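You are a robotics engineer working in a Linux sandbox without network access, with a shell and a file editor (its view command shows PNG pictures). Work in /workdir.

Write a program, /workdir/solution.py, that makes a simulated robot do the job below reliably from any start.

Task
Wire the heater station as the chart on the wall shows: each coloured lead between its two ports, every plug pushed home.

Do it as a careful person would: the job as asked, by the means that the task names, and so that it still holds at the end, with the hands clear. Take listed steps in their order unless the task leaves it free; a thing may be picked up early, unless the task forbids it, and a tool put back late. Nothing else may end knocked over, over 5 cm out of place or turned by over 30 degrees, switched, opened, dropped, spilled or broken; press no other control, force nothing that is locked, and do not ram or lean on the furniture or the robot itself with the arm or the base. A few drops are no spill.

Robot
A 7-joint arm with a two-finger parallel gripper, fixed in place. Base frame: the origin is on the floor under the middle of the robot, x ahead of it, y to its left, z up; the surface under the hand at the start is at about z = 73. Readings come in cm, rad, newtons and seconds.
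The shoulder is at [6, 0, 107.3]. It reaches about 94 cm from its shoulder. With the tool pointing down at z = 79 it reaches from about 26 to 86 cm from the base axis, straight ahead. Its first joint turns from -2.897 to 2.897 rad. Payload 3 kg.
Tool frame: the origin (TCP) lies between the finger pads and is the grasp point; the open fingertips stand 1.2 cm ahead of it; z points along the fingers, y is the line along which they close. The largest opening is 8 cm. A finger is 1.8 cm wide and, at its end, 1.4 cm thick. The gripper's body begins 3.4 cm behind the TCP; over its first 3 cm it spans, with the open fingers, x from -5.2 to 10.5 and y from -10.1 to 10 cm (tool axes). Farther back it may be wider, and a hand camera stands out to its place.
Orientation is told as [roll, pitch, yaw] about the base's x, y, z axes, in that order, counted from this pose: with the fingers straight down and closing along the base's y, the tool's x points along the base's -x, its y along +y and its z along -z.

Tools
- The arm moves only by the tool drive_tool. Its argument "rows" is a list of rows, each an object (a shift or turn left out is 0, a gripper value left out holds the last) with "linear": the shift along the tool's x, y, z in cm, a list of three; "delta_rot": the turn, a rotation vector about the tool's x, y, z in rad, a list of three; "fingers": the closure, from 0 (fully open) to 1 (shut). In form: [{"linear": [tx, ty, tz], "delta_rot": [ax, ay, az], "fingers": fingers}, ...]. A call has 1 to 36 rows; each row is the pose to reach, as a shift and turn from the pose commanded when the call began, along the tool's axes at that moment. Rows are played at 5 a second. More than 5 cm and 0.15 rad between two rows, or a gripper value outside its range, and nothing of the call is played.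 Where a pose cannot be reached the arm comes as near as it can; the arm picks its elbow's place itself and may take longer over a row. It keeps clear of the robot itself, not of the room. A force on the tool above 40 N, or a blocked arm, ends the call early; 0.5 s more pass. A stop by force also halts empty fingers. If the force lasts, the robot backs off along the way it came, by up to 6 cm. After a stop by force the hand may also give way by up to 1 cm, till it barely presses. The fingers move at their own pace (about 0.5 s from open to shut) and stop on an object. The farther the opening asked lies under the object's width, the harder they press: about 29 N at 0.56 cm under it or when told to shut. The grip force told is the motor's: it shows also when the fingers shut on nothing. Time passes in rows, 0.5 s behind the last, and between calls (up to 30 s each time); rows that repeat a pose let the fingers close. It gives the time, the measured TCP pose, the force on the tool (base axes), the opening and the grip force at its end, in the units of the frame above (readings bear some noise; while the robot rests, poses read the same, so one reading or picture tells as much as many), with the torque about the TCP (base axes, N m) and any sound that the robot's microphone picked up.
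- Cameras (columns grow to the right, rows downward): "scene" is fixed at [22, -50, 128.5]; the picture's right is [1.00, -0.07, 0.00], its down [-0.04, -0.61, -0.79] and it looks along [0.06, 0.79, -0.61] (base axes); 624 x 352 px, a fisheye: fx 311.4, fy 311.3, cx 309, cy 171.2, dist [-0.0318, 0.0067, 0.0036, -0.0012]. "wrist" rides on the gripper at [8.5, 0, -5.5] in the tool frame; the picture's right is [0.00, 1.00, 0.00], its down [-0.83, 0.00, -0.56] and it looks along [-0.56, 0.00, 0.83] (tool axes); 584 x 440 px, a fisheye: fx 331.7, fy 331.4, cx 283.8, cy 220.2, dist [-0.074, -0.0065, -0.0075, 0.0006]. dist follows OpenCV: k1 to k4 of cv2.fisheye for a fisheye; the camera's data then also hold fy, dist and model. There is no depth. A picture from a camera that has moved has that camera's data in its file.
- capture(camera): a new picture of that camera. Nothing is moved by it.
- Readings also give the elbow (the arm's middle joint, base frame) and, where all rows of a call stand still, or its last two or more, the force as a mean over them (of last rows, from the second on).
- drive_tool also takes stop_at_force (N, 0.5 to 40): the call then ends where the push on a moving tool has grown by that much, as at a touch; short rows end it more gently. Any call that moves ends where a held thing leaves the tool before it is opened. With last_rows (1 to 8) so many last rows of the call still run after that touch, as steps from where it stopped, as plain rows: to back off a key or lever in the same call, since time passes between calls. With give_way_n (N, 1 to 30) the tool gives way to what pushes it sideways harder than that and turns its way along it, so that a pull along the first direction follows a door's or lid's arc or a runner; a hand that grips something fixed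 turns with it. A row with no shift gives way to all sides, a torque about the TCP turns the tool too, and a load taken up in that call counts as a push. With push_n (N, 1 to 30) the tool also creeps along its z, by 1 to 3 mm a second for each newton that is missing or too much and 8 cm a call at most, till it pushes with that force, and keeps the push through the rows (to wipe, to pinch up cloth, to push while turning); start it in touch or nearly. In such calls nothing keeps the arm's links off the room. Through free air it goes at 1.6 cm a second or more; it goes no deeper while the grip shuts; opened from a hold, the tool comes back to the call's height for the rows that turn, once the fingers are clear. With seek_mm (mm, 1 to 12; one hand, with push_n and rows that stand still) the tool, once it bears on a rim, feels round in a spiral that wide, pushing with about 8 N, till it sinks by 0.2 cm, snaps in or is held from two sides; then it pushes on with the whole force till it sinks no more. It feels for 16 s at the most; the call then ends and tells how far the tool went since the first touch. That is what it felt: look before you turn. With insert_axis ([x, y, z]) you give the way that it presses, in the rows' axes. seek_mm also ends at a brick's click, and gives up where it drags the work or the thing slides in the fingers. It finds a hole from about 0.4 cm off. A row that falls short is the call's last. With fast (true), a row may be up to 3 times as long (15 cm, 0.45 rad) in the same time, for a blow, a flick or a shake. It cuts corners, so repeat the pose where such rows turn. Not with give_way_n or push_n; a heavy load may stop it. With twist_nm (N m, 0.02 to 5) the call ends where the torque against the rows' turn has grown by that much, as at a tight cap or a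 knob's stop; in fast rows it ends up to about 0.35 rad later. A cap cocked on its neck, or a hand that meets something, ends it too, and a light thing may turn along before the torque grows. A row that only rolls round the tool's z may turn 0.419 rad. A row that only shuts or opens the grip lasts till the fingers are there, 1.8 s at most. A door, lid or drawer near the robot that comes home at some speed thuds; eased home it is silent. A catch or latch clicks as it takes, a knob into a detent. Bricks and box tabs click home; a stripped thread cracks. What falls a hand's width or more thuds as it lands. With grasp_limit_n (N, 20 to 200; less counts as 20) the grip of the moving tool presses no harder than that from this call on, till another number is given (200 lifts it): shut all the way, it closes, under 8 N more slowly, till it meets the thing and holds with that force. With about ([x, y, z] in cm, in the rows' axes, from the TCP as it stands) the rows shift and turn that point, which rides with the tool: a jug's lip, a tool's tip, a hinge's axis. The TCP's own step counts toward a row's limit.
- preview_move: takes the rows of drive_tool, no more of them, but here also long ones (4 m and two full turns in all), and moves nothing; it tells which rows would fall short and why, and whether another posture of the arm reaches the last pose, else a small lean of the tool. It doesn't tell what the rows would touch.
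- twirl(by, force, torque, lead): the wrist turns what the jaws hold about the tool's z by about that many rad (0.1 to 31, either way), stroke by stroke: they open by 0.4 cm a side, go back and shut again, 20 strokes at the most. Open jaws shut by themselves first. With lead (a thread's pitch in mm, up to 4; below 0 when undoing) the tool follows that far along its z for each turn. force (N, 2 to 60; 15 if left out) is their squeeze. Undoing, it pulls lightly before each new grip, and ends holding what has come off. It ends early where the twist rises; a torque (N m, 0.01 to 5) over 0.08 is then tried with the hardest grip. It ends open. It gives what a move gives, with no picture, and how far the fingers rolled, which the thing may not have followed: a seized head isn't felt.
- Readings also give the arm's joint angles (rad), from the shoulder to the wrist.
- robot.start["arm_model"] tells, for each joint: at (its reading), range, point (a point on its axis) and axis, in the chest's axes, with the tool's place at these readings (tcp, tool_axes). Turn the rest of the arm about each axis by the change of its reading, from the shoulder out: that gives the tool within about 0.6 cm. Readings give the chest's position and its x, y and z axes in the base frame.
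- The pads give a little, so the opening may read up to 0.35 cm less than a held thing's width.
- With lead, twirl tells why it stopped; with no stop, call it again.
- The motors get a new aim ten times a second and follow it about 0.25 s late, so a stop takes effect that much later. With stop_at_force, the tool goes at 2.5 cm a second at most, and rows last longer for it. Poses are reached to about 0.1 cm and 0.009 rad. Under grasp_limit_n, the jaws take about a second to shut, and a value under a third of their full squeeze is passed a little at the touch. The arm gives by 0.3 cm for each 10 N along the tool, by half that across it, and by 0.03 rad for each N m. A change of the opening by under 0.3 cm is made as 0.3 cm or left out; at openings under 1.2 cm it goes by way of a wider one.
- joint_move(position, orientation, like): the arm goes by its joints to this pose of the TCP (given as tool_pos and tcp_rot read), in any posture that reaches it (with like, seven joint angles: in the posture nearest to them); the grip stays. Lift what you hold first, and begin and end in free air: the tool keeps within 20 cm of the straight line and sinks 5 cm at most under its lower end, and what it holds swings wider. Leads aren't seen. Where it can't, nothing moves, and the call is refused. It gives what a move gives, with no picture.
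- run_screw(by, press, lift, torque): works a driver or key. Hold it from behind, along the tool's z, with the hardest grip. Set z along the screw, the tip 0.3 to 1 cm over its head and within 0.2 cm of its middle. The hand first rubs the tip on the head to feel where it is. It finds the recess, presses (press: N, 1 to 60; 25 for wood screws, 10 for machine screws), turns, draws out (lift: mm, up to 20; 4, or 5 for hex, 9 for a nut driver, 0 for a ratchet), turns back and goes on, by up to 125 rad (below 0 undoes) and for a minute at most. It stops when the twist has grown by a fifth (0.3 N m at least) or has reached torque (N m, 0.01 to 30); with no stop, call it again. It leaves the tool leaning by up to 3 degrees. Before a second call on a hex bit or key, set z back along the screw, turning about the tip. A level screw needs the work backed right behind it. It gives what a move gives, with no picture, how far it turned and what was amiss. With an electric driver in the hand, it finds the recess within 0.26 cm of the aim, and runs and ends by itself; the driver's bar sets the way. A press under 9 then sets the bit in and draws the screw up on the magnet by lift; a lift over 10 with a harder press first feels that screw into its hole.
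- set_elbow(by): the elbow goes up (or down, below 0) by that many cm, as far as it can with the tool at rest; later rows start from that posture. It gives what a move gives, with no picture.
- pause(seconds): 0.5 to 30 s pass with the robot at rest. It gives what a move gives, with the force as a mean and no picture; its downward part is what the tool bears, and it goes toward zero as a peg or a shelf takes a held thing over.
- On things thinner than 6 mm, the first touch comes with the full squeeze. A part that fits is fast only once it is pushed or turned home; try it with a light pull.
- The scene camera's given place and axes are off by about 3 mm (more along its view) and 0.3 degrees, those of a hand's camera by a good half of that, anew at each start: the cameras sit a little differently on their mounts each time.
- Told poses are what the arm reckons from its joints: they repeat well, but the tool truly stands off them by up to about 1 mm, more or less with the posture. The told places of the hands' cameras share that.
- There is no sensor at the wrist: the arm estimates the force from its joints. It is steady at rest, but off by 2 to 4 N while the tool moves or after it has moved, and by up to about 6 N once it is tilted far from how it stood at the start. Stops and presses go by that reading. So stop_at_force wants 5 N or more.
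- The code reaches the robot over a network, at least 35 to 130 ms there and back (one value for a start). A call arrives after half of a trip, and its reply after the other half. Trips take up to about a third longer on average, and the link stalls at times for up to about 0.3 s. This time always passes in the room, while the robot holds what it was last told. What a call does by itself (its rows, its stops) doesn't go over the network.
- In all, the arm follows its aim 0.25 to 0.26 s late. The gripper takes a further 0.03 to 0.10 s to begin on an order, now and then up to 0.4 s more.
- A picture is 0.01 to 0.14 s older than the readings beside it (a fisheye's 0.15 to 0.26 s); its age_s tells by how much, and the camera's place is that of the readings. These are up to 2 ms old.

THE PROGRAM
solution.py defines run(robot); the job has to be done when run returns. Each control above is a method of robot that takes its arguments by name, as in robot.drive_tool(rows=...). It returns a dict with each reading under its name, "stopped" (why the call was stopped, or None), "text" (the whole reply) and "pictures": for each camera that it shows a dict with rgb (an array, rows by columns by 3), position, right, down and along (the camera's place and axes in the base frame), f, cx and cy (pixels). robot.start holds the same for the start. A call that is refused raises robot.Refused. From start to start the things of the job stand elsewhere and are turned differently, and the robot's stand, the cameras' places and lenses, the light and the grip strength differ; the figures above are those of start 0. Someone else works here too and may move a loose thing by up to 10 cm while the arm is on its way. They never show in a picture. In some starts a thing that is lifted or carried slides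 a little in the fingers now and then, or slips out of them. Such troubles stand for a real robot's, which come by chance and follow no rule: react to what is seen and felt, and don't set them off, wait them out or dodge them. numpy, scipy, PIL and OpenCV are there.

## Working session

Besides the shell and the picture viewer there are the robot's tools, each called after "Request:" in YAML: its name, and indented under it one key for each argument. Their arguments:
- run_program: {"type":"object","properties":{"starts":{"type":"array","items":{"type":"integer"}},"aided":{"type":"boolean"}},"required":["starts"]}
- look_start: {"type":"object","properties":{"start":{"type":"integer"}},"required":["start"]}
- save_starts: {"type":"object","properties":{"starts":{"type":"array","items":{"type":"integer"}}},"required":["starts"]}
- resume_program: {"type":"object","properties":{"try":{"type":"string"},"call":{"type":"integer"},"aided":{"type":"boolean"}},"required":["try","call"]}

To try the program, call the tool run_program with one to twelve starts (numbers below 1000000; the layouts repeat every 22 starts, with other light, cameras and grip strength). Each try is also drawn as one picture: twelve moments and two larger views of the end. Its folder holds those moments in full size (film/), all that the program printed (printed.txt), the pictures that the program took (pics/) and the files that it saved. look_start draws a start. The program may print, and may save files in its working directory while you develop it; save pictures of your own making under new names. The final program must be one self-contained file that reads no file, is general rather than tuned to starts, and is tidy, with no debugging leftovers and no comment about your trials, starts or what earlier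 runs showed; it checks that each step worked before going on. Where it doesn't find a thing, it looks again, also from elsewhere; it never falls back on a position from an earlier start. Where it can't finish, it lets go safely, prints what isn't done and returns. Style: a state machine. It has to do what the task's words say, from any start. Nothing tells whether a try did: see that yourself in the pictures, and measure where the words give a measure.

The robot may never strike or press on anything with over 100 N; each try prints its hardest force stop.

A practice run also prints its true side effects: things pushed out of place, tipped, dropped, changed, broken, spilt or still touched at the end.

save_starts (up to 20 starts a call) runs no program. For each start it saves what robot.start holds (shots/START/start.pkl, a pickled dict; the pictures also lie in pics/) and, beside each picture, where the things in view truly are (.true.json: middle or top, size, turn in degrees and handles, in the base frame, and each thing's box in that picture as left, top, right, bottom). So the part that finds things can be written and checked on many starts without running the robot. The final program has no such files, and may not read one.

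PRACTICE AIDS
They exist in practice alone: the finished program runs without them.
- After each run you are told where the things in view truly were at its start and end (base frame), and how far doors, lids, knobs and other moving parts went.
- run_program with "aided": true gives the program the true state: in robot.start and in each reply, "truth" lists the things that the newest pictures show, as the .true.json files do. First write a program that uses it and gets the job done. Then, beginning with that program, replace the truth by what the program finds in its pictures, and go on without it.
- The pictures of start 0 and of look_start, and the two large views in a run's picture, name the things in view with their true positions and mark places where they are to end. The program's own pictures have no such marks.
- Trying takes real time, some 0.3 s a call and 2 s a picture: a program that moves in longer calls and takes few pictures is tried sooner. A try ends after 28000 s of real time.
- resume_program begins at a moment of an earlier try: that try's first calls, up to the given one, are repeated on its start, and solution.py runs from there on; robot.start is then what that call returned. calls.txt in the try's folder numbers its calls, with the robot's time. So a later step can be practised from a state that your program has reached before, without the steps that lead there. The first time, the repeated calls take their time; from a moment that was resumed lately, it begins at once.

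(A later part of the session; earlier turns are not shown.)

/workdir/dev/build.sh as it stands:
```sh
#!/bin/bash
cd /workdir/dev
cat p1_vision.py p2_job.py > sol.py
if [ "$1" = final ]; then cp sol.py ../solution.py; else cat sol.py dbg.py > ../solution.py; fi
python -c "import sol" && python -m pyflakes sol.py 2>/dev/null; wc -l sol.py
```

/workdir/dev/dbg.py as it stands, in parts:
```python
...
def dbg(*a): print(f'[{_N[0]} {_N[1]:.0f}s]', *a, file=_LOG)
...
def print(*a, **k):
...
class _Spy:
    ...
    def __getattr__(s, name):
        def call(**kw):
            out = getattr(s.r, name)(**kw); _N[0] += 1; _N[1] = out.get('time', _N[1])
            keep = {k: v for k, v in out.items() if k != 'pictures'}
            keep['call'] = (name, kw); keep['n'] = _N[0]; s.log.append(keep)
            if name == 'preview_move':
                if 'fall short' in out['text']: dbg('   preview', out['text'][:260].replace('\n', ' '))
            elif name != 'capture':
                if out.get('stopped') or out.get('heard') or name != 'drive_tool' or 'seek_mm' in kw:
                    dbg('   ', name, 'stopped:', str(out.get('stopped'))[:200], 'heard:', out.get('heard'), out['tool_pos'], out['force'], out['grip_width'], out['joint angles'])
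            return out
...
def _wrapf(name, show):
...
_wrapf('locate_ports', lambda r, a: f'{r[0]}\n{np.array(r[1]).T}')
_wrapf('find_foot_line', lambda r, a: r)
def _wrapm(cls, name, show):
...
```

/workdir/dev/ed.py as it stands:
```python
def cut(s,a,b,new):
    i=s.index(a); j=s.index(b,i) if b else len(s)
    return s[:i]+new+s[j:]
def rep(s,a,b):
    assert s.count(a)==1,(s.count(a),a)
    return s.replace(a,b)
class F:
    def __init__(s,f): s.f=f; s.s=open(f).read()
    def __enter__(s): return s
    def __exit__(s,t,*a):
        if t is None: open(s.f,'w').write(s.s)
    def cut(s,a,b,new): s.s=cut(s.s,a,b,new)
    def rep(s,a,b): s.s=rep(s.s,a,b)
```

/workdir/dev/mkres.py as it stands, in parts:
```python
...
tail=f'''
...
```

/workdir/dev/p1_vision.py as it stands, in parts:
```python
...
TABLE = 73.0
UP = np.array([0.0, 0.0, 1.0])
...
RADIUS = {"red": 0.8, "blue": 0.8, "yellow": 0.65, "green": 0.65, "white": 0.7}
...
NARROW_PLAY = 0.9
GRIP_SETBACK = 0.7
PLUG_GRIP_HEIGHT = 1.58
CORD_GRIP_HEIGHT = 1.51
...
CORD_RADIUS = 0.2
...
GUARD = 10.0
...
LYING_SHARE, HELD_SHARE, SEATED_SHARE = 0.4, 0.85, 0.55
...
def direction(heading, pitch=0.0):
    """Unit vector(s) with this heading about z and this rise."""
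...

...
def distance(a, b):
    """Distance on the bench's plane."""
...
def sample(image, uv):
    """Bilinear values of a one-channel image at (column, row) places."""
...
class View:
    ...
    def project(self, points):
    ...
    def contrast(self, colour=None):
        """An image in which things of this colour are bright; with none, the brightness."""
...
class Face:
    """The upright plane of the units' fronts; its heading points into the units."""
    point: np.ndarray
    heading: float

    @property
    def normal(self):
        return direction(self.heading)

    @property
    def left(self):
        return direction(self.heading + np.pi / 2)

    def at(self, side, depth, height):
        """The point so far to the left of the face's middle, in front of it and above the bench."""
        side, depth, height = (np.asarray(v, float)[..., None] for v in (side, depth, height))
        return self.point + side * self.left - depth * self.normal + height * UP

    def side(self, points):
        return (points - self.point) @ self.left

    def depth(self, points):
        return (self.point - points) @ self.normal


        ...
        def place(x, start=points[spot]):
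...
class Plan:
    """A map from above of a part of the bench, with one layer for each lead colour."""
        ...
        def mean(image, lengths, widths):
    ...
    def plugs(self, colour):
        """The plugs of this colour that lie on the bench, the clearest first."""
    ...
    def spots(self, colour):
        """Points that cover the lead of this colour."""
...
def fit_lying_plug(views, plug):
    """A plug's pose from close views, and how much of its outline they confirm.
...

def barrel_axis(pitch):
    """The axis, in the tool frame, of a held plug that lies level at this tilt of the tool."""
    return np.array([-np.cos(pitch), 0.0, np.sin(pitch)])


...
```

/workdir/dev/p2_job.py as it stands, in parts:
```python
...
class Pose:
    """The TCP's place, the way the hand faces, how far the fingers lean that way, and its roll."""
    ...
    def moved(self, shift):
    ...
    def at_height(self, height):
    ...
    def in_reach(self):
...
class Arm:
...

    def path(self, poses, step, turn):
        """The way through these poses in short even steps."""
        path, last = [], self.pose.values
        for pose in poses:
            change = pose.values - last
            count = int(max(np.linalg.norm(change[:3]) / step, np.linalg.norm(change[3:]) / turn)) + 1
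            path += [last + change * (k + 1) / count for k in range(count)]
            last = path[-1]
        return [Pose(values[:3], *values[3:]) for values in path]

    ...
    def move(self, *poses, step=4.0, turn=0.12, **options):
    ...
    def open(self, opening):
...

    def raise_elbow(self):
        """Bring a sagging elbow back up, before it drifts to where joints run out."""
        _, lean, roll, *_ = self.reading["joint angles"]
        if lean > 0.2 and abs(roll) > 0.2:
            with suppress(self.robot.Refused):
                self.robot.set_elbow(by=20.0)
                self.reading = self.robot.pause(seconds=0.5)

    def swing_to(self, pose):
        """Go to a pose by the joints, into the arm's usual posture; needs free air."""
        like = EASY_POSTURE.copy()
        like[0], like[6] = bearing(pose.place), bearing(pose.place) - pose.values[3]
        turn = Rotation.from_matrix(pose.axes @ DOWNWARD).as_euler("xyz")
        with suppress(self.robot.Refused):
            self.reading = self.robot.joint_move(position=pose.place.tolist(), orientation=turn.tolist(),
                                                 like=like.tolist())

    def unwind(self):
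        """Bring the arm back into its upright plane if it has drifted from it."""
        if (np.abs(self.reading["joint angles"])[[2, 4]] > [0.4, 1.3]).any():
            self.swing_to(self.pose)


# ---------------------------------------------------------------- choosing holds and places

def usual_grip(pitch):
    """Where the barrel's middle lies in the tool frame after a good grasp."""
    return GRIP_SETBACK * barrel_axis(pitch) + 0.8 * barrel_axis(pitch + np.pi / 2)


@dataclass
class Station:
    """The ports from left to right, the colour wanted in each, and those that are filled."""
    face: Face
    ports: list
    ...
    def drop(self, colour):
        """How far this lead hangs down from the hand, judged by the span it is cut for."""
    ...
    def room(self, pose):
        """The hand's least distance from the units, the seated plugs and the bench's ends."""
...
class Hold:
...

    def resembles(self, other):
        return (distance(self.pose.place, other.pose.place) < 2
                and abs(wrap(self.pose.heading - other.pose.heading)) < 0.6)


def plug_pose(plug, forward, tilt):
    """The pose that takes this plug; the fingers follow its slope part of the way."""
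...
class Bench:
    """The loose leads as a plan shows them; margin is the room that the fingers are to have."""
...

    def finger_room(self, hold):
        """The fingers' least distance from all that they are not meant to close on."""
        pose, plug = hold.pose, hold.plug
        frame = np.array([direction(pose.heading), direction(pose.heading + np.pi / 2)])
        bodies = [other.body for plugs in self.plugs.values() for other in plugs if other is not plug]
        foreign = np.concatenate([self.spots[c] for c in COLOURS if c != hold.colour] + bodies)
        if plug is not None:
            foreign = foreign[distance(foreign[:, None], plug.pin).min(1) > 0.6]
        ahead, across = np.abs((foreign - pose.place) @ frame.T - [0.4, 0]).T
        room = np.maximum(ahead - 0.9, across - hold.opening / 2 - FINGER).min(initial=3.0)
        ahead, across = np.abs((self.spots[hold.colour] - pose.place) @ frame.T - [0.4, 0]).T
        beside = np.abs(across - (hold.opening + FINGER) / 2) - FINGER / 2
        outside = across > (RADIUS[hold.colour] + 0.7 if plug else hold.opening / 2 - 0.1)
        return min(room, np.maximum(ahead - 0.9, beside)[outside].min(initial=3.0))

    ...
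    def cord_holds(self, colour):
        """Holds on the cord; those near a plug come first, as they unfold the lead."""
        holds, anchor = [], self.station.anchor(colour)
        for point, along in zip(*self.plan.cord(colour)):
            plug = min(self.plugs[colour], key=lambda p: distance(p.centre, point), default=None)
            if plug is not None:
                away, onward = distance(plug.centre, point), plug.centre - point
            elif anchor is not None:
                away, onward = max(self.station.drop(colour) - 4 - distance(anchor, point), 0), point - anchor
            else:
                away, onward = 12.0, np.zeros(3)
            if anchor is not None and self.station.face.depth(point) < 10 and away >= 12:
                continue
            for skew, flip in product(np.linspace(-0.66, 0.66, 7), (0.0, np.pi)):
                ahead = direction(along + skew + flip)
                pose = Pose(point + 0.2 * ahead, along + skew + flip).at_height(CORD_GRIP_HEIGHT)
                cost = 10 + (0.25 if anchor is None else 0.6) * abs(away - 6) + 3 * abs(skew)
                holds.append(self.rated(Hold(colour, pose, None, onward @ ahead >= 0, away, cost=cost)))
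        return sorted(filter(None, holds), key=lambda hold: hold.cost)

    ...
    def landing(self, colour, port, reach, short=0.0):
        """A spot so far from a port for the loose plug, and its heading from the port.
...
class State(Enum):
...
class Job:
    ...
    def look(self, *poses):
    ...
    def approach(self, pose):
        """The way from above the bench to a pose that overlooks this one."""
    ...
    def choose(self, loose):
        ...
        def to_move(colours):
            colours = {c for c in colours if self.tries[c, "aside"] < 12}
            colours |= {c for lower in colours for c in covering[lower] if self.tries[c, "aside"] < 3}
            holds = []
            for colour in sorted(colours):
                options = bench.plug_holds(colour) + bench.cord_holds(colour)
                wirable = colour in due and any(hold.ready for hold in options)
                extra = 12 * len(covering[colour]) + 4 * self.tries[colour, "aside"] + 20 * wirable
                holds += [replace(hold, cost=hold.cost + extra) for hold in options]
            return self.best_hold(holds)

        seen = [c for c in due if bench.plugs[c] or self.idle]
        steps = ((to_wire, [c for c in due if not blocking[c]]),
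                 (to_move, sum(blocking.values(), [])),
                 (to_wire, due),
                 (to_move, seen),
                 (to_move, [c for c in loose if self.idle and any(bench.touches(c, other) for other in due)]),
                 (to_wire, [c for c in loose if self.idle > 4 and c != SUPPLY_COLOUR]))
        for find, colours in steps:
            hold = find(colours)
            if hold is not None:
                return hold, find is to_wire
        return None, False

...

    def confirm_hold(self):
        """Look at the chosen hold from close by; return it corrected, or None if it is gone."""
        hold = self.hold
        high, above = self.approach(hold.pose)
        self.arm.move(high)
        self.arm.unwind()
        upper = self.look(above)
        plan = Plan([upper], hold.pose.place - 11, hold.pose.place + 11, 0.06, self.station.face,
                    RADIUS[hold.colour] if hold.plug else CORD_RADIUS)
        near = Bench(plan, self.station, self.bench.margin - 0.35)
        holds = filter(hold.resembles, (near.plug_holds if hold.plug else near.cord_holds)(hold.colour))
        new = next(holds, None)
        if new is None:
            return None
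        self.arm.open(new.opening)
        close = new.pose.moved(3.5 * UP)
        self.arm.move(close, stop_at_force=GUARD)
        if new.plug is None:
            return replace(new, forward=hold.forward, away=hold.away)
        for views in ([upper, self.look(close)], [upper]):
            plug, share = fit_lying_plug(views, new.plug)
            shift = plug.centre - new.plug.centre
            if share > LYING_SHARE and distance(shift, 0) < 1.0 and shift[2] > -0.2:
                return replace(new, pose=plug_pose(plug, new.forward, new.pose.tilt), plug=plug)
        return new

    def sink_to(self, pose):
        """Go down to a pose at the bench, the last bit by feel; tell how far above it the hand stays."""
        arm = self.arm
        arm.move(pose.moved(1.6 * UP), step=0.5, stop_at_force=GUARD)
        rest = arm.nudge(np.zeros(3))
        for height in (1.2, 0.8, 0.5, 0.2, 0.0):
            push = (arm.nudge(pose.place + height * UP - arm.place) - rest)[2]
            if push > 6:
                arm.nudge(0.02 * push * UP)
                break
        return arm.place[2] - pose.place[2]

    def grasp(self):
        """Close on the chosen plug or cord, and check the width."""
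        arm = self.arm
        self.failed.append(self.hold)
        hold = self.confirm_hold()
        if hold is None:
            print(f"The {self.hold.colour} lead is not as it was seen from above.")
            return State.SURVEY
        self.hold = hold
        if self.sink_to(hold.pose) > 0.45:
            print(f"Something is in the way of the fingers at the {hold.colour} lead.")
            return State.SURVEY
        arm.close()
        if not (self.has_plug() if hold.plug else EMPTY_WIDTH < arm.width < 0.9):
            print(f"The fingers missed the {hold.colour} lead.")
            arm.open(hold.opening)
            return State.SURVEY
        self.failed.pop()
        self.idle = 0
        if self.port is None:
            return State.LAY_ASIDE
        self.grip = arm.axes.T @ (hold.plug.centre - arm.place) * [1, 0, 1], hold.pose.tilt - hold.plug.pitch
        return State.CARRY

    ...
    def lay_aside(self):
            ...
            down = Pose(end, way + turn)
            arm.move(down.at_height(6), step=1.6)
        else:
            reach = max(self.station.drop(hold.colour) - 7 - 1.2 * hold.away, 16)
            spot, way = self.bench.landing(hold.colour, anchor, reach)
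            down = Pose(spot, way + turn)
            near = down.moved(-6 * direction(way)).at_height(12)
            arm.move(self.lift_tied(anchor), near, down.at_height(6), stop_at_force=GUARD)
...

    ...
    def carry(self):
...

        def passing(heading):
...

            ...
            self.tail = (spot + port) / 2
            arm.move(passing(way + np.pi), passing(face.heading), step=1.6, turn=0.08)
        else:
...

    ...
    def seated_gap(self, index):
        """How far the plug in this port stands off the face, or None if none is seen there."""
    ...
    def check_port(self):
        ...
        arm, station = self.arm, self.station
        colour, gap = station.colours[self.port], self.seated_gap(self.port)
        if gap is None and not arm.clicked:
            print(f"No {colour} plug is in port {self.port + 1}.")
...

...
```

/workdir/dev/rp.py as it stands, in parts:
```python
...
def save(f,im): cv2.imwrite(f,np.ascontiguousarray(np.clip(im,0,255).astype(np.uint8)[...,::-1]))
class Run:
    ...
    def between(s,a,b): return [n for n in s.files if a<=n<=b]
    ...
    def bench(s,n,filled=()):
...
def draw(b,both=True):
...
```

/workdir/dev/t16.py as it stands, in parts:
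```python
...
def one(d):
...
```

```bash
cd /workdir/dev && awk -F'[][ ]' '$2>=281 && $2<=395' /workdir/runs/018_start164/dbg.txt | grep -v "set_elbow\|pause" | cut -c1-200; python - <<'E'
from rp import *
r=Run('018_start164'); b=r.bench(351,filled=[6,7,8]); im=draw(b,False); print(r.between(352,366))
v=cv2.cvtColor(cv2.imread(r.files[r.between(352,366)[0]])[::-1,::-1].copy(),cv2.COLOR_BGR2RGB)
H=max(im.shape[0],v.shape[0]); pad=lambda a:np.pad(a,((0,H-a.shape[0]),(0,0),(0,0)))
save('a.png',np.hstack([pad(im[:,200:]),pad(v)]))
E
```

```text
[281 510s] SURVEY -> GRASP blue plug fwd=True [45.57 38.37 74.58] h 72 cost 0.0 o 2.8 port 8 cpu 0.9
[283 516s]     joint_move stopped: None heard: None [45.61, 38.34, 100.05] [2.1, -1.4, -0.2] 7.96 [0.335, -0.01, 0.421, 2.375, 0.367, 0.49, -0.796]
[293 529s]    fit_lying_plug blue [45.94 38.96 73.74] h 70 p -0.6 share 0.58 from [45.87 39.   73.8 ] 73
[300 539s]    sink_to -0.06 [45.68 38.31 74.52] j [0.421, 0.667, 0.347, 2.311, 0.288, -0.11, -0.852]
[301 541s] GRASP -> CARRY w 1.44 fz 0 -0 2 2 1 -0 cpu 0.4
[301 541s]    landing [48.67  7.8 ] 137
[305 569s]     joint_move stopped: None heard: None [55.25, 1.57, 122.23] [0.6, -0.4, 0.0] 1.48 [0.105, -0.358, 0.012, 2.136, -0.278, 1.147, 0.949]
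[309 580s] CARRY -> AIM  cpu 0.1
[311 583s]    fit_held_plug blue centre [-0.67  0.    1.  ] exp [-0.4  -0.    0.98] pitch 19.7 exp 20.3 share 1.00
[313 585s] AIM -> PUSH  cpu 0.1
[329 607s]     drive_tool stopped: None heard: snap [77.46, -20.99, 77.84] [-11.4, 1.6, 3.8] 1.48 [-0.475, 0.918, 0.201, 1.593, -0.099, 0.323, -0.286]
[331 610s] PUSH -> RELEASE 3.53:0* 3.27:-1 2.96:-1 2.66:-0 2.34:1 2.07:-0 1.75:1 1.57:4 1.17:3 0.96:4 0.84:10 0.57:11 0.39:13 0.20:14 -0.05:13 -0.29:13* -0.29:20* -0.29:13* lat [2.15 5.7 ] cpu 0.0
[333 613s] RELEASE -> CHECK_PORT  cpu 0.0
[337 616s]    fit_seated_plug blue gap 0.01 share 0.89
[337 616s] CHECK_PORT -> SURVEY  cpu 0.1
[351 634s]    look_over_bench red:(52 -5 h92 s1.6),(41 -46 h-102 s1.6) blue:(50 -0 h98 s1.5) yellow:(42 -9 h65 s1.6),(47 -11 h65 s1.6) white:(54 -42 h-98 s1.5),(53 9 h43 s1.5)
[352 634s] SURVEY -> GRASP blue cord fwd=False [ 56.67 -20.88  74.51] h -13 cost 23.3 o 2.8 port None cpu 1.5
[364 658s]    sink_to -0.01 [ 56.64 -20.01  74.5 ] j [-0.431, 0.658, 0.192, 2.285, 0.796, -0.199, -0.735]
[365 659s] PRINT The fingers missed the blue lead.
[366 661s] GRASP -> SURVEY w 2.81 fz 0 0 0 0 -0 1 cpu 0.4
[375 674s]     joint_move stopped: None heard: None [51.62, -11.15, 105.02] [1.6, -0.8, -0.7] 8.0 [-0.201, -0.134, -0.026, 2.253, -0.04, 1.157, -0.211]
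[381 681s]    look_over_bench red:(52 -5 h92 s1.6),(41 -46 h-102 s1.6) blue:(50 -0 h100 s1.5) yellow:(47 -11 h67 s1.6),(42 -8 h65 s1.6) white:(53 9 h45 s1.5),(54 -42 h-98 s1.2)
[382 681s] SURVEY -> GRASP blue cord fwd=False [ 59.01 -20.81  74.51] h 9 cost 23.8 o 2.8 port None cpu 1.6
[394 704s]    sink_to -0.01 [ 57.86 -19.21  74.5 ] j [-0.571, 0.667, 0.323, 2.224, 0.958, -0.087, -1.344]
[395 706s] PRINT The fingers missed the blue lead.
[355]
```

View /workdir/dev/a.png

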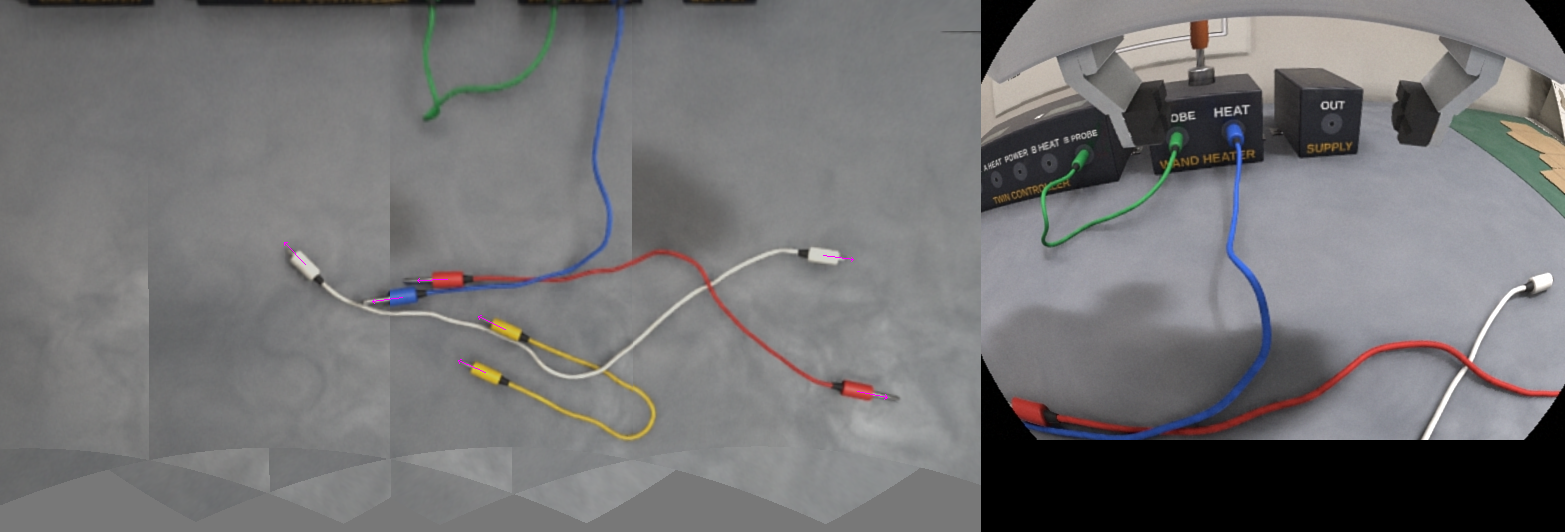

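```bash
cd /workdir/dev && cp p1_vision.py p1_v16.bak && cp p2_job.py p2_v16.bak && cat > e23.py <<'E'
from ed import *
with F('p1_vision.py') as f:
    f.rep('''def barrel_axis(pitch):''','''def true_cord_point(first, second, colour, point):
    """Where a cord truly runs that seems, in the first view, to lie on the bench at this point."""
    ray = first.place - point
    points = point + np.arange(-1.0, 8.0, 0.05)[:, None] * ray / ray[2]
    shine = sample(second.contrast(colour), second.project(points))
    shine -= np.percentile(shine, 30)
    runs, _ = ndimage.label((shine > 0.5 * shine.max()) & (shine > 8))
    return points[runs == 1].mean(0) if runs.any() else point


def barrel_axis(pitch):''')
with F('p2_job.py') as f:
    f.rep('''    def path(self, poses, step, turn):''','''    @property
    def overturned(self):
        """Whether the shoulder has turned over; the told poses are then off by some millimetres."""
        return abs(self.reading["joint angles"][2]) > 1.3

    def path(self, poses, step, turn):''')
    f.cut('''    def raise_elbow(self):''','''    def swing_to(''','''    def raise_elbow(self, always=False):
        """Bring a sagging elbow back up, before it drifts to where joints run out."""
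        _, lean, roll, *_ = self.reading["joint angles"]
        if always or (lean > 0.2 and abs(roll) > 0.2):
            with suppress(self.robot.Refused):
                self.robot.set_elbow(by=20.0)
                self.reading = self.robot.pause(seconds=0.5)

''')
    f.rep('''            self.swing_to(self.pose)

''','''            self.swing_to(self.pose)
        if self.overturned:
            self.raise_elbow(always=True)
            self.swing_to(self.pose)

    def glide(self, *poses):
        """Come down gently from high up; an overturned shoulder is turned back on the way."""
        for stage in self.path(poses[:1], 6.0, 1.0):
            if self.overturned and stage.place[2] > TABLE + 22:
                self.move(stage, step=1.6)
                self.unwind()
        self.move(*poses, step=1.6, turn=0.08)

''')
    f.rep('arm.move(passing(way + np.pi), passing(face.heading), step=1.6, turn=0.08)','arm.glide(passing(way + np.pi), passing(face.heading))')
    f.rep('arm.move(down.at_height(6), step=1.6)','arm.glide(down.at_height(6))')
    f.rep('''    def resembles(self, other):
        return (distance(self.pose.place, other.pose.place) < 2
''','''    def resembles(self, other, within=2.0):
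        return (distance(self.pose.place, other.pose.place) < within
''')
    f.cut('''    def confirm_hold(self):''','''    def sink_to(''','''    def look_closer(self):
        """A view from above the chosen hold, and the best hold that it shows there, if any."""
        hold = self.hold
        high, above = self.approach(hold.pose)
        self.arm.move(high)
        self.arm.unwind()
        view = self.look(above)
        plan = Plan([view], hold.pose.place - 11, hold.pose.place + 11, 0.06, self.station.face,
                    RADIUS[hold.colour] if hold.plug else CORD_RADIUS)
        near = Bench(plan, self.station, self.bench.margin - 0.35)
        holds, within = (near.plug_holds, 2.0) if hold.plug else (near.cord_holds, 4.0)
        return view, next((new for new in holds(hold.colour) if hold.resembles(new, within)), None)

    def measure_plug(self, hold, upper):
        """The hold, corrected by the plug's outline from above and from right over it."""
        close = hold.pose.moved(3.5 * UP)
        self.arm.move(close, stop_at_force=GUARD)
        for views in ([upper, self.look(close)], [upper]):
            plug, share = fit_lying_plug(views, hold.plug)
            shift = plug.centre - hold.plug.centre
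            if share > LYING_SHARE and distance(shift, 0) < 1.0 and shift[2] > -0.2:
                return replace(hold, pose=plug_pose(plug, hold.forward, hold.pose.tilt), plug=plug)
        return hold

    def measure_cord(self, hold, upper):
        """The hold, raised to where a second view shows the cord if it arches off the bench."""
        pose = hold.pose
        aside = max((self.arm.pose.moved(shift * direction(pose.heading + np.pi / 2)) for shift in (4, -4)),
                    key=lambda other: (other.in_reach(), self.station.room(other)))
        seeming = pose.moved(-CORD_SETBACK * direction(pose.heading)).at_height(CORD_RADIUS).place
        shift = true_cord_point(upper, self.look(aside), hold.colour, seeming) - seeming
        if shift[2] > 0.6:
            pose = pose.moved(shift - min(shift[2], 0.9) * UP)
        self.arm.move(pose.moved(3.5 * UP), stop_at_force=GUARD)
        return replace(hold, pose=pose, forward=self.hold.forward, away=self.hold.away)

''')
    f.rep('''        hold = self.confirm_hold()
        if hold is None:
            print(f"The {self.hold.colour} lead is not as it was seen from above.")
            return State.SURVEY
        self.hold = hold
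''','''        view, hold = self.look_closer()
        if hold is None:
            print(f"The {self.hold.colour} lead is not as it was seen from above.")
            return State.SURVEY
        arm.open(hold.opening)
        self.hold = hold = (self.measure_plug if hold.plug else self.measure_cord)(hold, view)
''')
    f.rep('Pose(point + 0.2 * ahead,','Pose(point + CORD_SETBACK * ahead,')
    # neighbours of a tied plug
    f.rep('''    def finger_room(self, hold):''','''    def hems_in(self, colour, other):
        """Whether this lead lies close to a plug of the other one."""
        return colour != other and any((distance(self.spots[colour], plug.centre) < 3).any()
                                       for plug in self.plugs[other])

    def finger_room(self, hold):''')
    f.rep('''                extra = 12 * len(covering[colour]) + 4 * self.tries[colour, "aside"] + 20 * wirable
''','''                extra = (12 * len(covering[colour]) + 4 * self.tries[colour, "aside"] + 20 * wirable
                         - 14 * (colour in tied))
''')
    f.rep('''                 (to_move, seen),
''','''                 (to_move, seen + [c for c in loose if any(bench.hems_in(c, other) for other in tied)]),
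''')
    f.rep('''            reach = max(self.station.drop(hold.colour) - 7 - 1.2 * hold.away, 16)
            spot, way = self.bench.landing(hold.colour, anchor, reach)
            down = Pose(spot, way + turn)
''','''            reach, beyond = max(self.station.drop(hold.colour) - 7 - 1.2 * hold.away, 16), min(hold.away, 8)
            spot, way = self.bench.landing(hold.colour, anchor, reach + beyond)
            down = Pose(spot - beyond * direction(way), way + turn)
''')
    f.rep('''        colour, gap = station.colours[self.port], self.seated_gap(self.port)
        if gap is None and not arm.clicked:''','''        colour = station.colours[self.port]
        gap = None if arm.clicked and arm.overturned else self.seated_gap(self.port)
        if gap is None and not arm.clicked:''')
with F('p1_vision.py') as f:
    f.rep('GRIP_SETBACK = 0.7\n','GRIP_SETBACK, CORD_SETBACK = 0.7, 0.2\n')
with F('dbg.py') as f:
    f.rep("_wrapf('find_foot_line'","_wrapf('true_cord_point', lambda r, a: f'{a[2]} {r} shift {r - a[3]}')\n_wrapf('find_foot_line'")
    f.rep("            out = getattr(s.r, name)(**kw); _N","            try: out = getattr(s.r, name)(**kw)\n            except s.Refused as e:\n                dbg('   REFUSED', name, str(e)[:200]); raise\n            _N")
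E
python e23.py && ./build.sh && grep -n "SURVEY -> GRASP" /workdir/runs/018_start290/dbg.txt | tail -3 | cut -c1-100; grep -n "CHECK_PORT -> SURVEY" /workdir/runs/018_start290/dbg.txt | tail -3;  grep -n "LAY_ASIDE -> SURVEY" /workdir/runs/018_start37/dbg.txt | tail -1; python mkres.py 018_start290 "[0,1,2,3,5,6,7,8]" SURVEY
```

```text
1634 sol.py
212:[629 1157s] SURVEY -> GRASP red plug fwd=True [57.7  20.21 74.58] h 102 cost 0.0 o 2.8 port 0 cp
235:[690 1249s] SURVEY -> GRASP white plug fwd=True [ 50.13 -14.37  74.58] h -83 cost 0.0 o 2.8 port
273:[825 1472s] SURVEY -> GRASP white plug fwd=True [49.44 -7.19 74.58] h 123 cost 0.0 o 2.8 port 4 
231:[677 1234s] CHECK_PORT -> SURVEY  cpu 0.1
270:[813 1455s] CHECK_PORT -> SURVEY  cpu 0.4
290:[865 1542s] CHECK_PORT -> SURVEY  cpu 0.1
258:[812 1469s] LAY_ASIDE -> SURVEY  cpu 0.1
```

Request:
resume_program:
  try: "018_start290"
  call: 677

```text
start 290: the program ran to its end; ended at 1484 s after 171 calls; force stops 0; side effects: none; picture: runs/019_start290/film.png
truly, at the start (base frame, cm): red lead middle [72.8, -28.8, 73.3]; red plug middle [69.8, -15.3, 73.8], turned -7.0 degrees; red plug middle [74.6, -15.1, 73.8], turned -32.0 degrees; yellow lead middle [59.3, -43.4, 73.3]; yellow plug middle [52.5, -35.3, 73.6], turned -35.0 degrees; yellow plug middle [56.7, -33.1, 73.6], turned -125.0 degrees; blue lead middle [63.8, 15.5, 73.3]; blue plug middle [66.0, 1.9, 73.8], turned -108.0 degrees; blue plug middle [70.5, 3.4, 73.8], turned -144.0 degrees; green lead middle [60.8, 19.6, 73.6]; green plug middle [52.5, 14.0, 73.6], turned 154.0 degrees; green plug middle [56.5, 9.1, 73.7], turned -11.0 degrees; white lead middle [56.7, -0.3, 73.3]; white plug middle [50.3, -15.1, 73.7],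 turned -165.0 degrees; white plug middle [55.0, -14.8, 73.7], turned -1.0 degrees
truly, at the end (base frame, cm): red lead middle [67.3, 7.9, 75.2]; red plug middle [79.3, -3.4, 77.2], turned -89.0 degrees; red plug middle [79.3, 18.9, 77.2], turned -88.0 degrees; yellow lead middle [75.2, 8.8, 75.5]; yellow plug middle [78.5, 1.8, 77.2], turned 102.0 degrees; yellow plug middle [78.5, 12.9, 77.2], turned 90.0 degrees; blue lead middle [67.3, -25.3, 74.8]; blue plug middle [79.3, -36.1, 77.2], turned -90.0 degrees; blue plug middle [79.3, -13.8, 77.2], turned -88.0 degrees; green lead middle [70.8, -22.4, 75.4]; green plug middle [78.5, -19.0, 77.2], turned 90.0 degrees; green plug middle [78.5, -30.1, 77.2], turned 82.0 degrees; white lead middle [66.8, -27.4, 74.5]; white plug middle [78.3, -47.1, 77.2], turned -84.0 degrees; white plug middle [78.3, -8.6, 77.2], turned 89.0 degrees
truly, parts that move: brown mailer left inner wall turns from 90 (shut) to 0 (open) degrees: 0 at the start, 0 to 0 on the way, 0 at the end; brown mailer left wall top turns from 90 (shut) to 0 (open) degrees: 0 at the start, 0 to 0 on the way, 0 at the end
All leads are wired as the chart shows.
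```

```bash
cd /workdir; cut -c1-220 runs/019_start290/dbg.txt | grep -v pause | head -60; cd dev; python mkres.py 018_start164 "[6,7,8]" SURVEY "Job.check_port=lambda s: State.FINISH"
```

```text
[11 1249s]     set_elbow stopped: None heard: None [51.47, -50.51, 104.98] [1.6, -1.7, 0.8] 7.96 [-0.41, 0.545, -0.525, 1.417, 0.157, 1.333, -0.923]
[13 1250s]    look_over_bench white:(50 -15 h-83 s1.5),(55 -15 h-83 s1.5)
[14 1250s] SURVEY -> GRASP white plug fwd=True [ 50.13 -14.36  74.58] h -83 cost 0.0 o 2.8 port 9 cpu 1.0
[21 1265s]     set_elbow stopped: None heard: None [50.19, -14.66, 78.05] [-0.6, -3.2, -0.4] 2.77 [0.429, 0.497, -0.688, 2.494, -0.754, 0.183, 2.07]
[23 1266s]    fit_lying_plug white [ 50.26 -15.26  73.57] h -86 p -0.0 share 0.44 from [ 50.24 -15.37  73.7 ] -87
[30 1276s]    sink_to 0.04 [ 50.22 -14.49  74.62] j [0.552, 0.677, -0.717, 2.501, -0.272, 0.047, 1.745]
[31 1278s] GRASP -> CARRY w 1.24 fz 0 2 1 0 -1 -2 cpu 0.6
[31 1278s]    landing [43.78 -1.14] 128
[34 1303s]    REFUSED joint_move it found no way there; nothing moved
[35 1305s]     set_elbow stopped: None heard: None [49.27, -8.23, 131.97] [-0.2, -3.6, 0.0] 1.24 [2.566, 0.525, -2.789, 2.002, -0.044, 1.367, 0.672]
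[36 1306s]    REFUSED joint_move it found no way there; nothing moved
[37 1308s]    REFUSED joint_move it found no way there; nothing moved
[38 1309s]     set_elbow stopped: None heard: None [50.96, -11.73, 127.56] [0.6, -1.0, 1.7] 1.24 [2.459, 0.501, -2.747, 2.098, -0.012, 1.22, 0.609]
[39 1310s]    REFUSED joint_move it found no way there; nothing moved
[40 1311s]    REFUSED joint_move it found no way there; nothing moved
[41 1313s]     set_elbow stopped: None heard: None [52.45, -15.25, 123.23] [-1.3, -1.3, 0.3] 1.24 [2.335, 0.449, -2.681, 2.159, 0.014, 1.094, 0.55]
[42 1314s]    REFUSED joint_move it found no way there; nothing moved
[43 1315s]    REFUSED joint_move it found no way there; nothing moved
[44 1317s]     set_elbow stopped: None heard: None [54.02, -18.9, 118.84] [-0.9, -2.2, -0.2] 1.24 [2.323, 0.347, -2.698, 2.196, -0.037, 0.963, 0.55]
[45 1318s]    REFUSED joint_move it found no way there; nothing moved
[46 1319s]    REFUSED joint_move it found no way there; nothing moved
[47 1320s]     set_elbow stopped: None heard: None [55.64, -22.44, 114.5] [-0.6, -1.8, 1.3] 1.24 [2.012, 0.274, -2.443, 2.206, 0.003, 0.841, 0.494]
[48 1322s]    REFUSED joint_move it found no way there; nothing moved
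[49 1323s]    REFUSED joint_move it found no way there; nothing moved
[50 1324s]     set_elbow stopped: None heard: None [57.2, -25.96, 110.09] [0.4, -1.9, -0.1] 1.24 [1.929, 0.119, -2.384, 2.19, -0.105, 0.731, 0.532]
[51 1325s]    REFUSED joint_move it found no way there; nothing moved
[52 1327s]    REFUSED joint_move it found no way there; nothing moved
[53 1328s]     set_elbow stopped: None heard: None [58.84, -29.53, 105.79] [-0.1, -1.7, 0.8] 1.24 [1.874, -0.072, -2.354, 2.138, -0.326, 0.66, 0.653]
[54 1329s]    REFUSED joint_move it found no way there; nothing moved
[55 1330s]    REFUSED joint_move it found no way there; nothing moved
[56 1332s]     set_elbow stopped: None heard: None [60.37, -33.1, 101.38] [0.4, -1.6, 1.1] 1.24 [1.958, -0.25, -2.468, 2.059, -0.504, 0.614, 0.737]
[57 1333s]    REFUSED joint_move it found no way there; nothing moved
[59 1340s]     joint_move stopped: None heard: None [62.06, -36.65, 96.96] [-0.1, -3.8, 1.0] 1.27 [-0.902, 0.37, 0.346, 1.967, -0.473, 0.532, 0.689]
[61 1347s]     set_elbow stopped: None heard: None [70.5, -47.2, 83.0] [0.2, -2.8, 1.5] 1.27 [-0.855, 1.002, 0.276, 1.271, -0.002, 0.625, -0.73]
[62 1348s] CARRY -> AIM  cpu 0.1
[64 1351s]    fit_held_plug white centre [-0.14  0.    1.03] exp [-0.25 -0.    1.28] pitch 23.2 exp 25.5 share 1.00
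[66 1353s] AIM -> PUSH  cpu 0.1
[74 1365s]     drive_tool stopped: None heard: snap [77.62, -47.16, 78.13] [-15.4, 5.0, 5.2] 1.27 [-0.682, 1.314, 0.173, 0.85, -0.065, 0.56, -0.66]
[75 1366s] PUSH -> RELEASE 1.54:0 1.26:0 1.00:1 0.76:2 0.55:7 0.36:10 0.03:9 -0.13:16* -0.13:9* lat [8.67 4.19] cpu 0.0
[77 1370s] RELEASE -> CHECK_PORT  cpu 0.0
[79 1372s]     set_elbow stopped: None heard: None [76.04, -47.32, 86.06] [0.3, -1.4, 3.2] 2.77 [-0.744, 1.159, 0.234, 0.881, -0.002, 0.834, -0.674]
[81 1373s]    fit_seated_plug white gap -0.05 share 0.88
[81 1373s] CHECK_PORT -> SURVEY  cpu 0.2
[83 1375s]     set_elbow stopped: None heard: None [76.07, -47.3, 87.02] [1.1, -2.7, 1.9] 2.77 [-0.745, 1.141, 0.234, 0.888, 0.0, 0.845, -0.672]
[93 1388s]    look_over_bench white:(50 -6 h128 s1.6)
[94 1388s] SURVEY -> GRASP white plug fwd=True [50.91 -7.02 74.58] h 128 cost 0.0 o 2.8 port 4 cpu 1.0
[101 1404s]    fit_lying_plug white [50.76 -6.51 73.77] h 126 p -0.4 share 0.67 from [50.56 -6.41 73.7 ] 127
[108 1414s]    sink_to -0.03 [51.16 -7.07 74.55] j [-0.312, 0.522, 0.105, 2.304, 0.311, 0.599, -2.7]
[109 1416s] GRASP -> CARRY w 1.25 fz 0 0 -2 -2 -3 -3 cpu 0.4
[111 1428s]     set_elbow stopped: None heard: None [70.81, -8.91, 82.96] [0.9, -1.6, 0.9] 1.25 [-0.028, 0.59, -0.075, 2.035, 0.401, 0.183, -0.463]
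[112 1430s] CARRY -> AIM  cpu 0.0
[114 1432s]    fit_held_plug white centre [-0.53  0.    1.15] exp [-0.38 -0.    0.98] pitch 19.6 exp 20.2 share 1.00
[116 1435s] AIM -> PUSH  cpu 0.1
[124 1446s]     drive_tool stopped: None heard: snap [77.46, -8.89, 78.13] [-13.1, -0.6, 5.0] 1.24 [-0.017, 0.841, -0.093, 1.714, 0.37, 0.262, -0.407]
[126 1449s] PUSH -> RELEASE 1.47:0* 1.10:1 0.83:1 0.63:5 0.43:8 0.33:14 0.03:11 -0.13:14* -0.14:20* -0.14:14* lat [2.39 5.49] cpu 0.0
[128 1453s] RELEASE -> CHECK_PORT  cpu 0.0
[130 1454s]    fit_seated_plug white gap -0.02 share 0.88
[130 1454s] CHECK_PORT -> SURVEY  cpu 0.2
[130 1454s] SURVEY -> INSPECT  cpu 0.0
[132 1458s]     set_elbow stopped: None heard: None [76.4, 18.51, 86.07] [-0.6, -2.7, 1.0] 2.84 [0.37, 0.691, -0.117, 1.745, -0.065, 0.374, 0.354]
```

Request:
resume_program:
  try: "018_start164"
  call: 337

```text
start 164: the program ran to its end; ended at 816 s after 105 calls; force stops 0; side effects: none; picture: runs/020_start164/film.png
truly, at the start (base frame, cm): red lead middle [74.6, -13.7, 73.3]; red plug middle [68.0, -1.8, 73.8], turned 19.0 degrees; red plug middle [72.4, 0.0, 73.8], turned -15.0 degrees; yellow lead middle [40.5, -18.8, 73.3]; yellow plug middle [42.7, -8.5, 73.6], turned -87.0 degrees; yellow plug middle [47.0, -10.5, 73.6], turned -177.0 degrees; blue lead middle [74.7, 24.6, 73.3]; blue plug middle [66.9, 13.6, 73.8], turned 163.0 degrees; blue plug middle [71.0, 11.2, 73.8], turned -35.0 degrees; green lead middle [55.9, 41.0, 73.3]; green plug middle [56.3, 30.4, 73.6], turned -123.0 degrees; green plug middle [60.9, 31.7, 73.6], turned -130.0 degrees; white lead middle [63.9, 3.5, 73.3]; white plug middle [59.8, -10.0, 73.7], turned 157.0 degrees; white plug middle [63.8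, -12.6, 73.7], turned -38.0 degrees
truly, at the end (base frame, cm): red lead middle [41.3, -20.8, 73.9]; red plug middle [39.5, -40.8, 73.8], turned -11.0 degrees; red plug middle [54.0, -5.0, 73.8], turned 149.0 degrees; yellow lead middle [40.8, -19.3, 73.3]; yellow plug middle [42.7, -8.5, 73.6], turned -61.0 degrees; blue lead middle [67.6, -9.2, 75.1]; blue plug middle [79.3, 1.2, 77.2], turned 90.0 degrees; blue plug middle [79.3, -21.1, 77.2], turned 85.0 degrees; green lead middle [70.8, -7.1, 76.0]; green plug middle [78.5, -4.0, 77.2], turned 90.0 degrees; green plug middle [78.5, -15.1, 77.2], turned 72.0 degrees; white lead middle [47.8, 19.9, 73.3]; white plug middle [38.1, -6.0, 73.7], turned -41.0 degrees
truly, parts that move: brown mailer left inner wall turns from 90 (shut) to 0 (open) degrees: 0 at the start, 0 to 0 on the way, 0 at the end; brown mailer left wall top turns from 90 (shut) to 0 (open) degrees: 0 at the start, 0 to 0 on the way, 0 at the end; brown mailer left front ear turns from 90 (shut) to 0 (open) degrees: -0 at the start, -0 to -0 on the way, -0 at the end
Not done: the red plug is not home in port 1 from the left; the yellow plug is not home in port 2 from the left; the yellow plug is not home in port 3 from the left; the red plug is not home in port 4 from the left; the white plug is not home in port 5 from the left; the blue plug is not home in port 6 from the left; the white plug is not home in port 10 from the left.
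```

```bash
cd /workdir; cut -c1-220 runs/020_start164/dbg.txt | grep -v "pause\|set_elbow" | head -60
```

```text
[15 635s]    look_over_bench red:(52 -5 h90 s1.6),(41 -46 h-102 s1.6) blue:(50 -0 h98 s1.5) yellow:(42 -9 h65 s1.6),(47 -11 h63 s1.6) white:(54 -42 h-98 s1.5),(53 9 h45 s1.3)
[16 635s] SURVEY -> GRASP white plug fwd=True [ 54.19 -41.73  74.58] h -98 cost 0.0 o 2.8 port None cpu 3.1
[27 656s]    fit_lying_plug white [ 54.2  -42.12  73.7 ] h -98 p -2.2 share 0.52 from [ 54.17 -42.48  73.7 ] -98
[34 666s]    sink_to 0.06 [ 54.25 -41.46  74.64] j [-0.396, 0.785, -0.297, 1.934, -0.278, 0.307, 1.377]
[35 668s] GRASP -> LAY_ASIDE w 1.29 fz 0 -1 -1 -1 0 0 cpu 0.5
[35 668s]    lane [ 37.14 -14.64  50.06  46.5 ]
[39 701s]     joint_move stopped: None heard: None [39.06, -5.83, 132.05] [1.1, -1.2, -0.1] 1.29 [-0.405, -0.611, 0.002, 2.03, 0.351, 1.782, -1.703]
[45 718s] LAY_ASIDE -> SURVEY  cpu 0.1
[59 736s]    look_over_bench red:(40 -40 h-102 s1.6),(53 -6 h62 s1.3) blue:(49 -1 h112 s1.6) yellow:(42 -8 h65 s1.6),(48 -12 h57 s1.3) white:(50 47 h65 s1.6),(38 -6 h-128 s1.6)
[60 736s] SURVEY -> GRASP blue plug fwd=True [49.6  -1.22 74.58] h 112 cost 0.0 o 2.8 port 5 cpu 1.1
[62 744s]     joint_move stopped: None heard: None [49.62, -1.22, 100.05] [1.3, -2.2, 0.0] 8.0 [-0.274, -0.147, 0.136, 2.412, 0.367, 1.079, -2.304]
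[68 753s]    fit_lying_plug blue [49.58 -0.78 73.71] h 112 p -0.6 share 0.66 from [49.48 -0.83 73.8 ] 113
[75 763s]    sink_to -0.03 [49.91 -1.41 74.55] j [-0.262, 0.483, 0.175, 2.414, 0.501, 0.463, -2.534]
[76 765s] GRASP -> CARRY w 1.48 fz 0 0 -0 0 1 1 cpu 0.5
[79 779s] CARRY -> AIM  cpu 0.0
[81 781s]    fit_held_plug blue centre [-0.64  0.    1.04] exp [-0.39  0.    1.03] pitch 19.7 exp 20.3 share 1.00
[83 783s] AIM -> PUSH  cpu 0.1
[98 804s]     drive_tool stopped: None heard: snap [77.4, 1.33, 77.93] [-11.8, -1.9, 3.3] 1.48 [0.195, 0.84, -0.161, 1.747, 0.356, 0.223, -0.218]
[100 807s] PUSH -> RELEASE 3.54:0 3.24:-2 2.96:-1 2.70:-1 2.36:0 2.08:0 1.77:2 1.47:3 1.21:3 1.00:5 0.87:10 0.57:9 0.22:9 -0.03:9 -0.24:13* -0.24:19* -0.24:12* lat [-1.26  5.01] cpu 0.0
[102 812s] RELEASE -> CHECK_PORT  cpu 0.0
[105 816s] PRINT Not done: the red plug is not home in port 1 from the left; the yellow plug is not home in port 2 from the left; the yellow plug is not home in port 3 from the left; the red plug is not home in port 4 fr
[105 816s] FINISH -> DONE  cpu 0.0
```

```bash
cd /workdir/dev; python mkres.py 018_start164 "[6,7,8]" SURVEY "Job.check_port=lambda s: State.FINISH; Bench.hems_in=lambda *a: False; globals().update(MAX_SURVEYS=6)"
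```

```text
(no output)
```

Request:
resume_program:
  try: "018_start164"
  call: 337

```text
start 164: the program ran to its end; ended at 962 s after 200 calls; force stops 0; side effects: none; picture: runs/021_start164/film.png
truly, at the start (base frame, cm): red lead middle [74.6, -13.7, 73.3]; red plug middle [68.0, -1.8, 73.8], turned 19.0 degrees; red plug middle [72.4, 0.0, 73.8], turned -15.0 degrees; yellow lead middle [40.5, -18.8, 73.3]; yellow plug middle [42.7, -8.5, 73.6], turned -87.0 degrees; yellow plug middle [47.0, -10.5, 73.6], turned -177.0 degrees; blue lead middle [74.7, 24.6, 73.3]; blue plug middle [66.9, 13.6, 73.8], turned 163.0 degrees; blue plug middle [71.0, 11.2, 73.8], turned -35.0 degrees; green lead middle [55.9, 41.0, 73.3]; green plug middle [56.3, 30.4, 73.6], turned -123.0 degrees; green plug middle [60.9, 31.7, 73.6], turned -130.0 degrees; white lead middle [63.9, 3.5, 73.3]; white plug middle [59.8, -10.0, 73.7], turned 157.0 degrees; white plug middle [63.8, -12.6, 73.7], turned -38.0 degrees
truly, at the end (base frame, cm): red lead middle [51.1, -27.6, 73.4]; red plug middle [40.5, -46.5, 73.8], turned 169.0 degrees; red plug middle [54.4, -5.9, 73.8], turned -25.0 degrees; yellow lead middle [40.5, -18.9, 73.3]; yellow plug middle [42.7, -8.5, 73.6], turned -87.0 degrees; yellow plug middle [46.8, -10.6, 73.7], turned 179.0 degrees; blue lead middle [71.6, -10.8, 74.3]; blue plug middle [79.3, 1.2, 77.2], turned -82.0 degrees; blue plug middle [79.3, -21.1, 77.2], turned 86.0 degrees; green lead middle [70.9, -7.0, 76.0]; green plug middle [78.5, -4.0, 77.2], turned 90.0 degrees; green plug middle [78.5, -15.1, 77.2], turned 78.0 degrees; white lead middle [47.9, -16.4, 73.3]; white plug middle [54.1, -42.3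, 73.7], turned 171.0 degrees
Not done: the red plug is not home in port 1 from the left; the yellow plug is not home in port 2 from the left; the yellow plug is not home in port 3 from the left; the red plug is not home in port 4 from the left; the white plug is not home in port 5 from the left; the blue plug is not home in port 6 from the left; the white plug is not home in port 10 from the left.
```

```bash
cd /workdir; cut -c1-220 runs/021_start164/dbg.txt | grep -v "pause\|set_elbow" | head -60
```

```text
[15 635s]    look_over_bench red:(52 -5 h90 s1.6),(41 -46 h-102 s1.6) blue:(50 -0 h98 s1.5) yellow:(47 -11 h65 s1.6),(42 -9 h67 s1.6) white:
[16 635s] SURVEY -> GRASP blue cord fwd=False [ 56.68 -20.88  74.51] h -12 cost 5.3 o 2.8 port None cpu 1.8
[22 648s]    true_cord_point blue [ 54.5  -19.75  76.45] shift [-1.99  0.24  3.25]
[30 662s]    sink_to -0.02 [ 54.73 -19.85  76.84] j [-0.485, 0.569, 0.244, 2.363, 0.866, -0.197, -0.82]
[31 663s] GRASP -> LAY_ASIDE w 0.31 fz 0 -0 0 0 -1 -1 cpu 0.6
[31 663s]    landing [62.07 -4.66] 137
[36 684s] LAY_ASIDE -> SURVEY  cpu 0.0
[50 702s]    look_over_bench red:(41 -46 h-102 s1.6),(54 -7 h83 s1.4) blue:(49 -7 h155 s1.6) yellow:(46 -11 h68 s1.6),(42 -8 h65 s1.6) white:(54 -42 h-98 s1.2)
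[51 702s] SURVEY -> GRASP blue cord fwd=False [56.61 -9.37 74.51] h -4 cost 1.9 o 2.8 port None cpu 1.6
[57 712s]    true_cord_point blue [58.   -8.93 73.47] shift [-0.2   0.01  0.27]
[65 726s]    sink_to -0.02 [58.37 -8.85 74.49] j [-0.585, 0.654, 0.438, 2.351, 0.499, -0.113, -1.148]
[66 728s] GRASP -> LAY_ASIDE w 0.27 fz 0 1 0 0 0 0 cpu 0.4
[66 728s]    landing [52.15  4.57] 137
[71 744s] LAY_ASIDE -> SURVEY  cpu 0.0
[80 756s]     joint_move stopped: None heard: None [51.72, -11.18, 105.05] [1.7, -1.0, -0.5] 8.0 [-0.237, -0.127, 0.007, 2.244, -0.031, 1.166, -0.218]
[86 764s]    look_over_bench red:(54 -7 h87 s1.6),(40 -46 h-102 s1.6) blue:(53 8 h97 s1.6) yellow:(46 -11 h68 s1.6),(42 -9 h63 s1.6) white:(52 10 h62 s1.5)
[87 764s] SURVEY -> GRASP blue cord fwd=True [55.    2.02 74.51] h 124 cost 4.1 o 2.8 port None cpu 1.7
[93 776s]    true_cord_point blue [54.88  2.56 73.38] shift [ 0.06 -0.1   0.17]
[101 790s]    sink_to 0.00 [54.71  2.86 74.51] j [-0.091, 0.559, 0.096, 2.239, 0.452, 0.578, -2.536]
[102 792s] GRASP -> LAY_ASIDE w 0.27 fz 0 -0 -1 -0 -0 -0 cpu 0.4
[102 792s]    landing [50.46  3.42] 140
[107 808s] LAY_ASIDE -> SURVEY  cpu 0.0
[119 825s]    look_over_bench red:(54 -7 h83 s1.6),(41 -46 h-98 s1.6) blue:(51 2 h138 s1.6) yellow:(47 -11 h68 s1.6),(42 -9 h63 s1.6) white:
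[120 825s] SURVEY -> GRASP blue cord fwd=False [57.85 -2.71 74.51] h -19 cost 9.8 o 2.8 port None cpu 1.5
[126 836s]    true_cord_point blue [57.72 -2.46 73.05] shift [ 0.09 -0.03 -0.15]
[134 850s]    sink_to -0.04 [57.79 -2.49 74.47] j [0.325, 0.653, -0.44, 2.388, -0.63, -0.223, 1.025]
[135 851s] GRASP -> LAY_ASIDE w 0.23 fz 0 0 -0 0 1 1 cpu 0.5
[135 851s]    landing [51.28  2.73] 140
[140 867s] LAY_ASIDE -> SURVEY  cpu 0.0
[154 884s]    look_over_bench red:(54 -7 h87 s1.6),(40 -46 h-102 s1.6) blue:(52 4 h127 s1.6) yellow:(46 -11 h68 s1.6),(42 -9 h67 s1.6) white:(51 10 h53 s1.3)
[155 884s] SURVEY -> GRASP blue plug fwd=True [52.11  3.27 74.58] h 127 cost 0.4 o 2.8 port 5 cpu 0.9
[162 899s]    fit_lying_plug blue [51.81  3.98 73.91] h 126 p -10.4 share 0.77 from [51.48  4.24 73.8 ] 125
[169 909s]    sink_to 0.07 [52.2   3.42 74.65] j [0.14, 0.51, -0.079, 2.335, 0.579, 0.515, -2.658]
[170 911s] GRASP -> CARRY w 1.48 fz 0 -0 -0 -1 -1 -0 cpu 0.5
[173 924s] CARRY -> AIM  cpu 0.0
[175 926s]    fit_held_plug blue centre [-0.72  0.    0.85] exp [-0.46 -0.    0.89] pitch 24.7 exp 25.8 share 1.00
[177 929s] AIM -> PUSH  cpu 0.1
[193 951s]     drive_tool stopped: None heard: snap [77.37, 1.3, 77.62] [-10.9, 1.3, 2.7] 1.48 [0.143, 0.845, -0.093, 1.789, 0.353, 0.079, -0.253]
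[195 954s] PUSH -> RELEASE 3.55:0 3.19:-0 2.89:-1 2.62:-1 2.33:-0 2.02:-0 1.79:0 1.58:4 1.16:1 0.96:4 0.85:10 0.73:16 0.45:15 0.24:13 -0.03:13 -0.27:12* -0.28:21* -0.28:15* lat [1.01 5.14] cpu 0.0
[197 958s] RELEASE -> CHECK_PORT  cpu 0.0
[200 962s] PRINT Not done: the red plug is not home in port 1 from the left; the yellow plug is not home in port 2 from the left; the yellow plug is not home in port 3 from the left; the red plug is not home in port 4 fr
[200 962s] FINISH -> DONE  cpu 0.0
```

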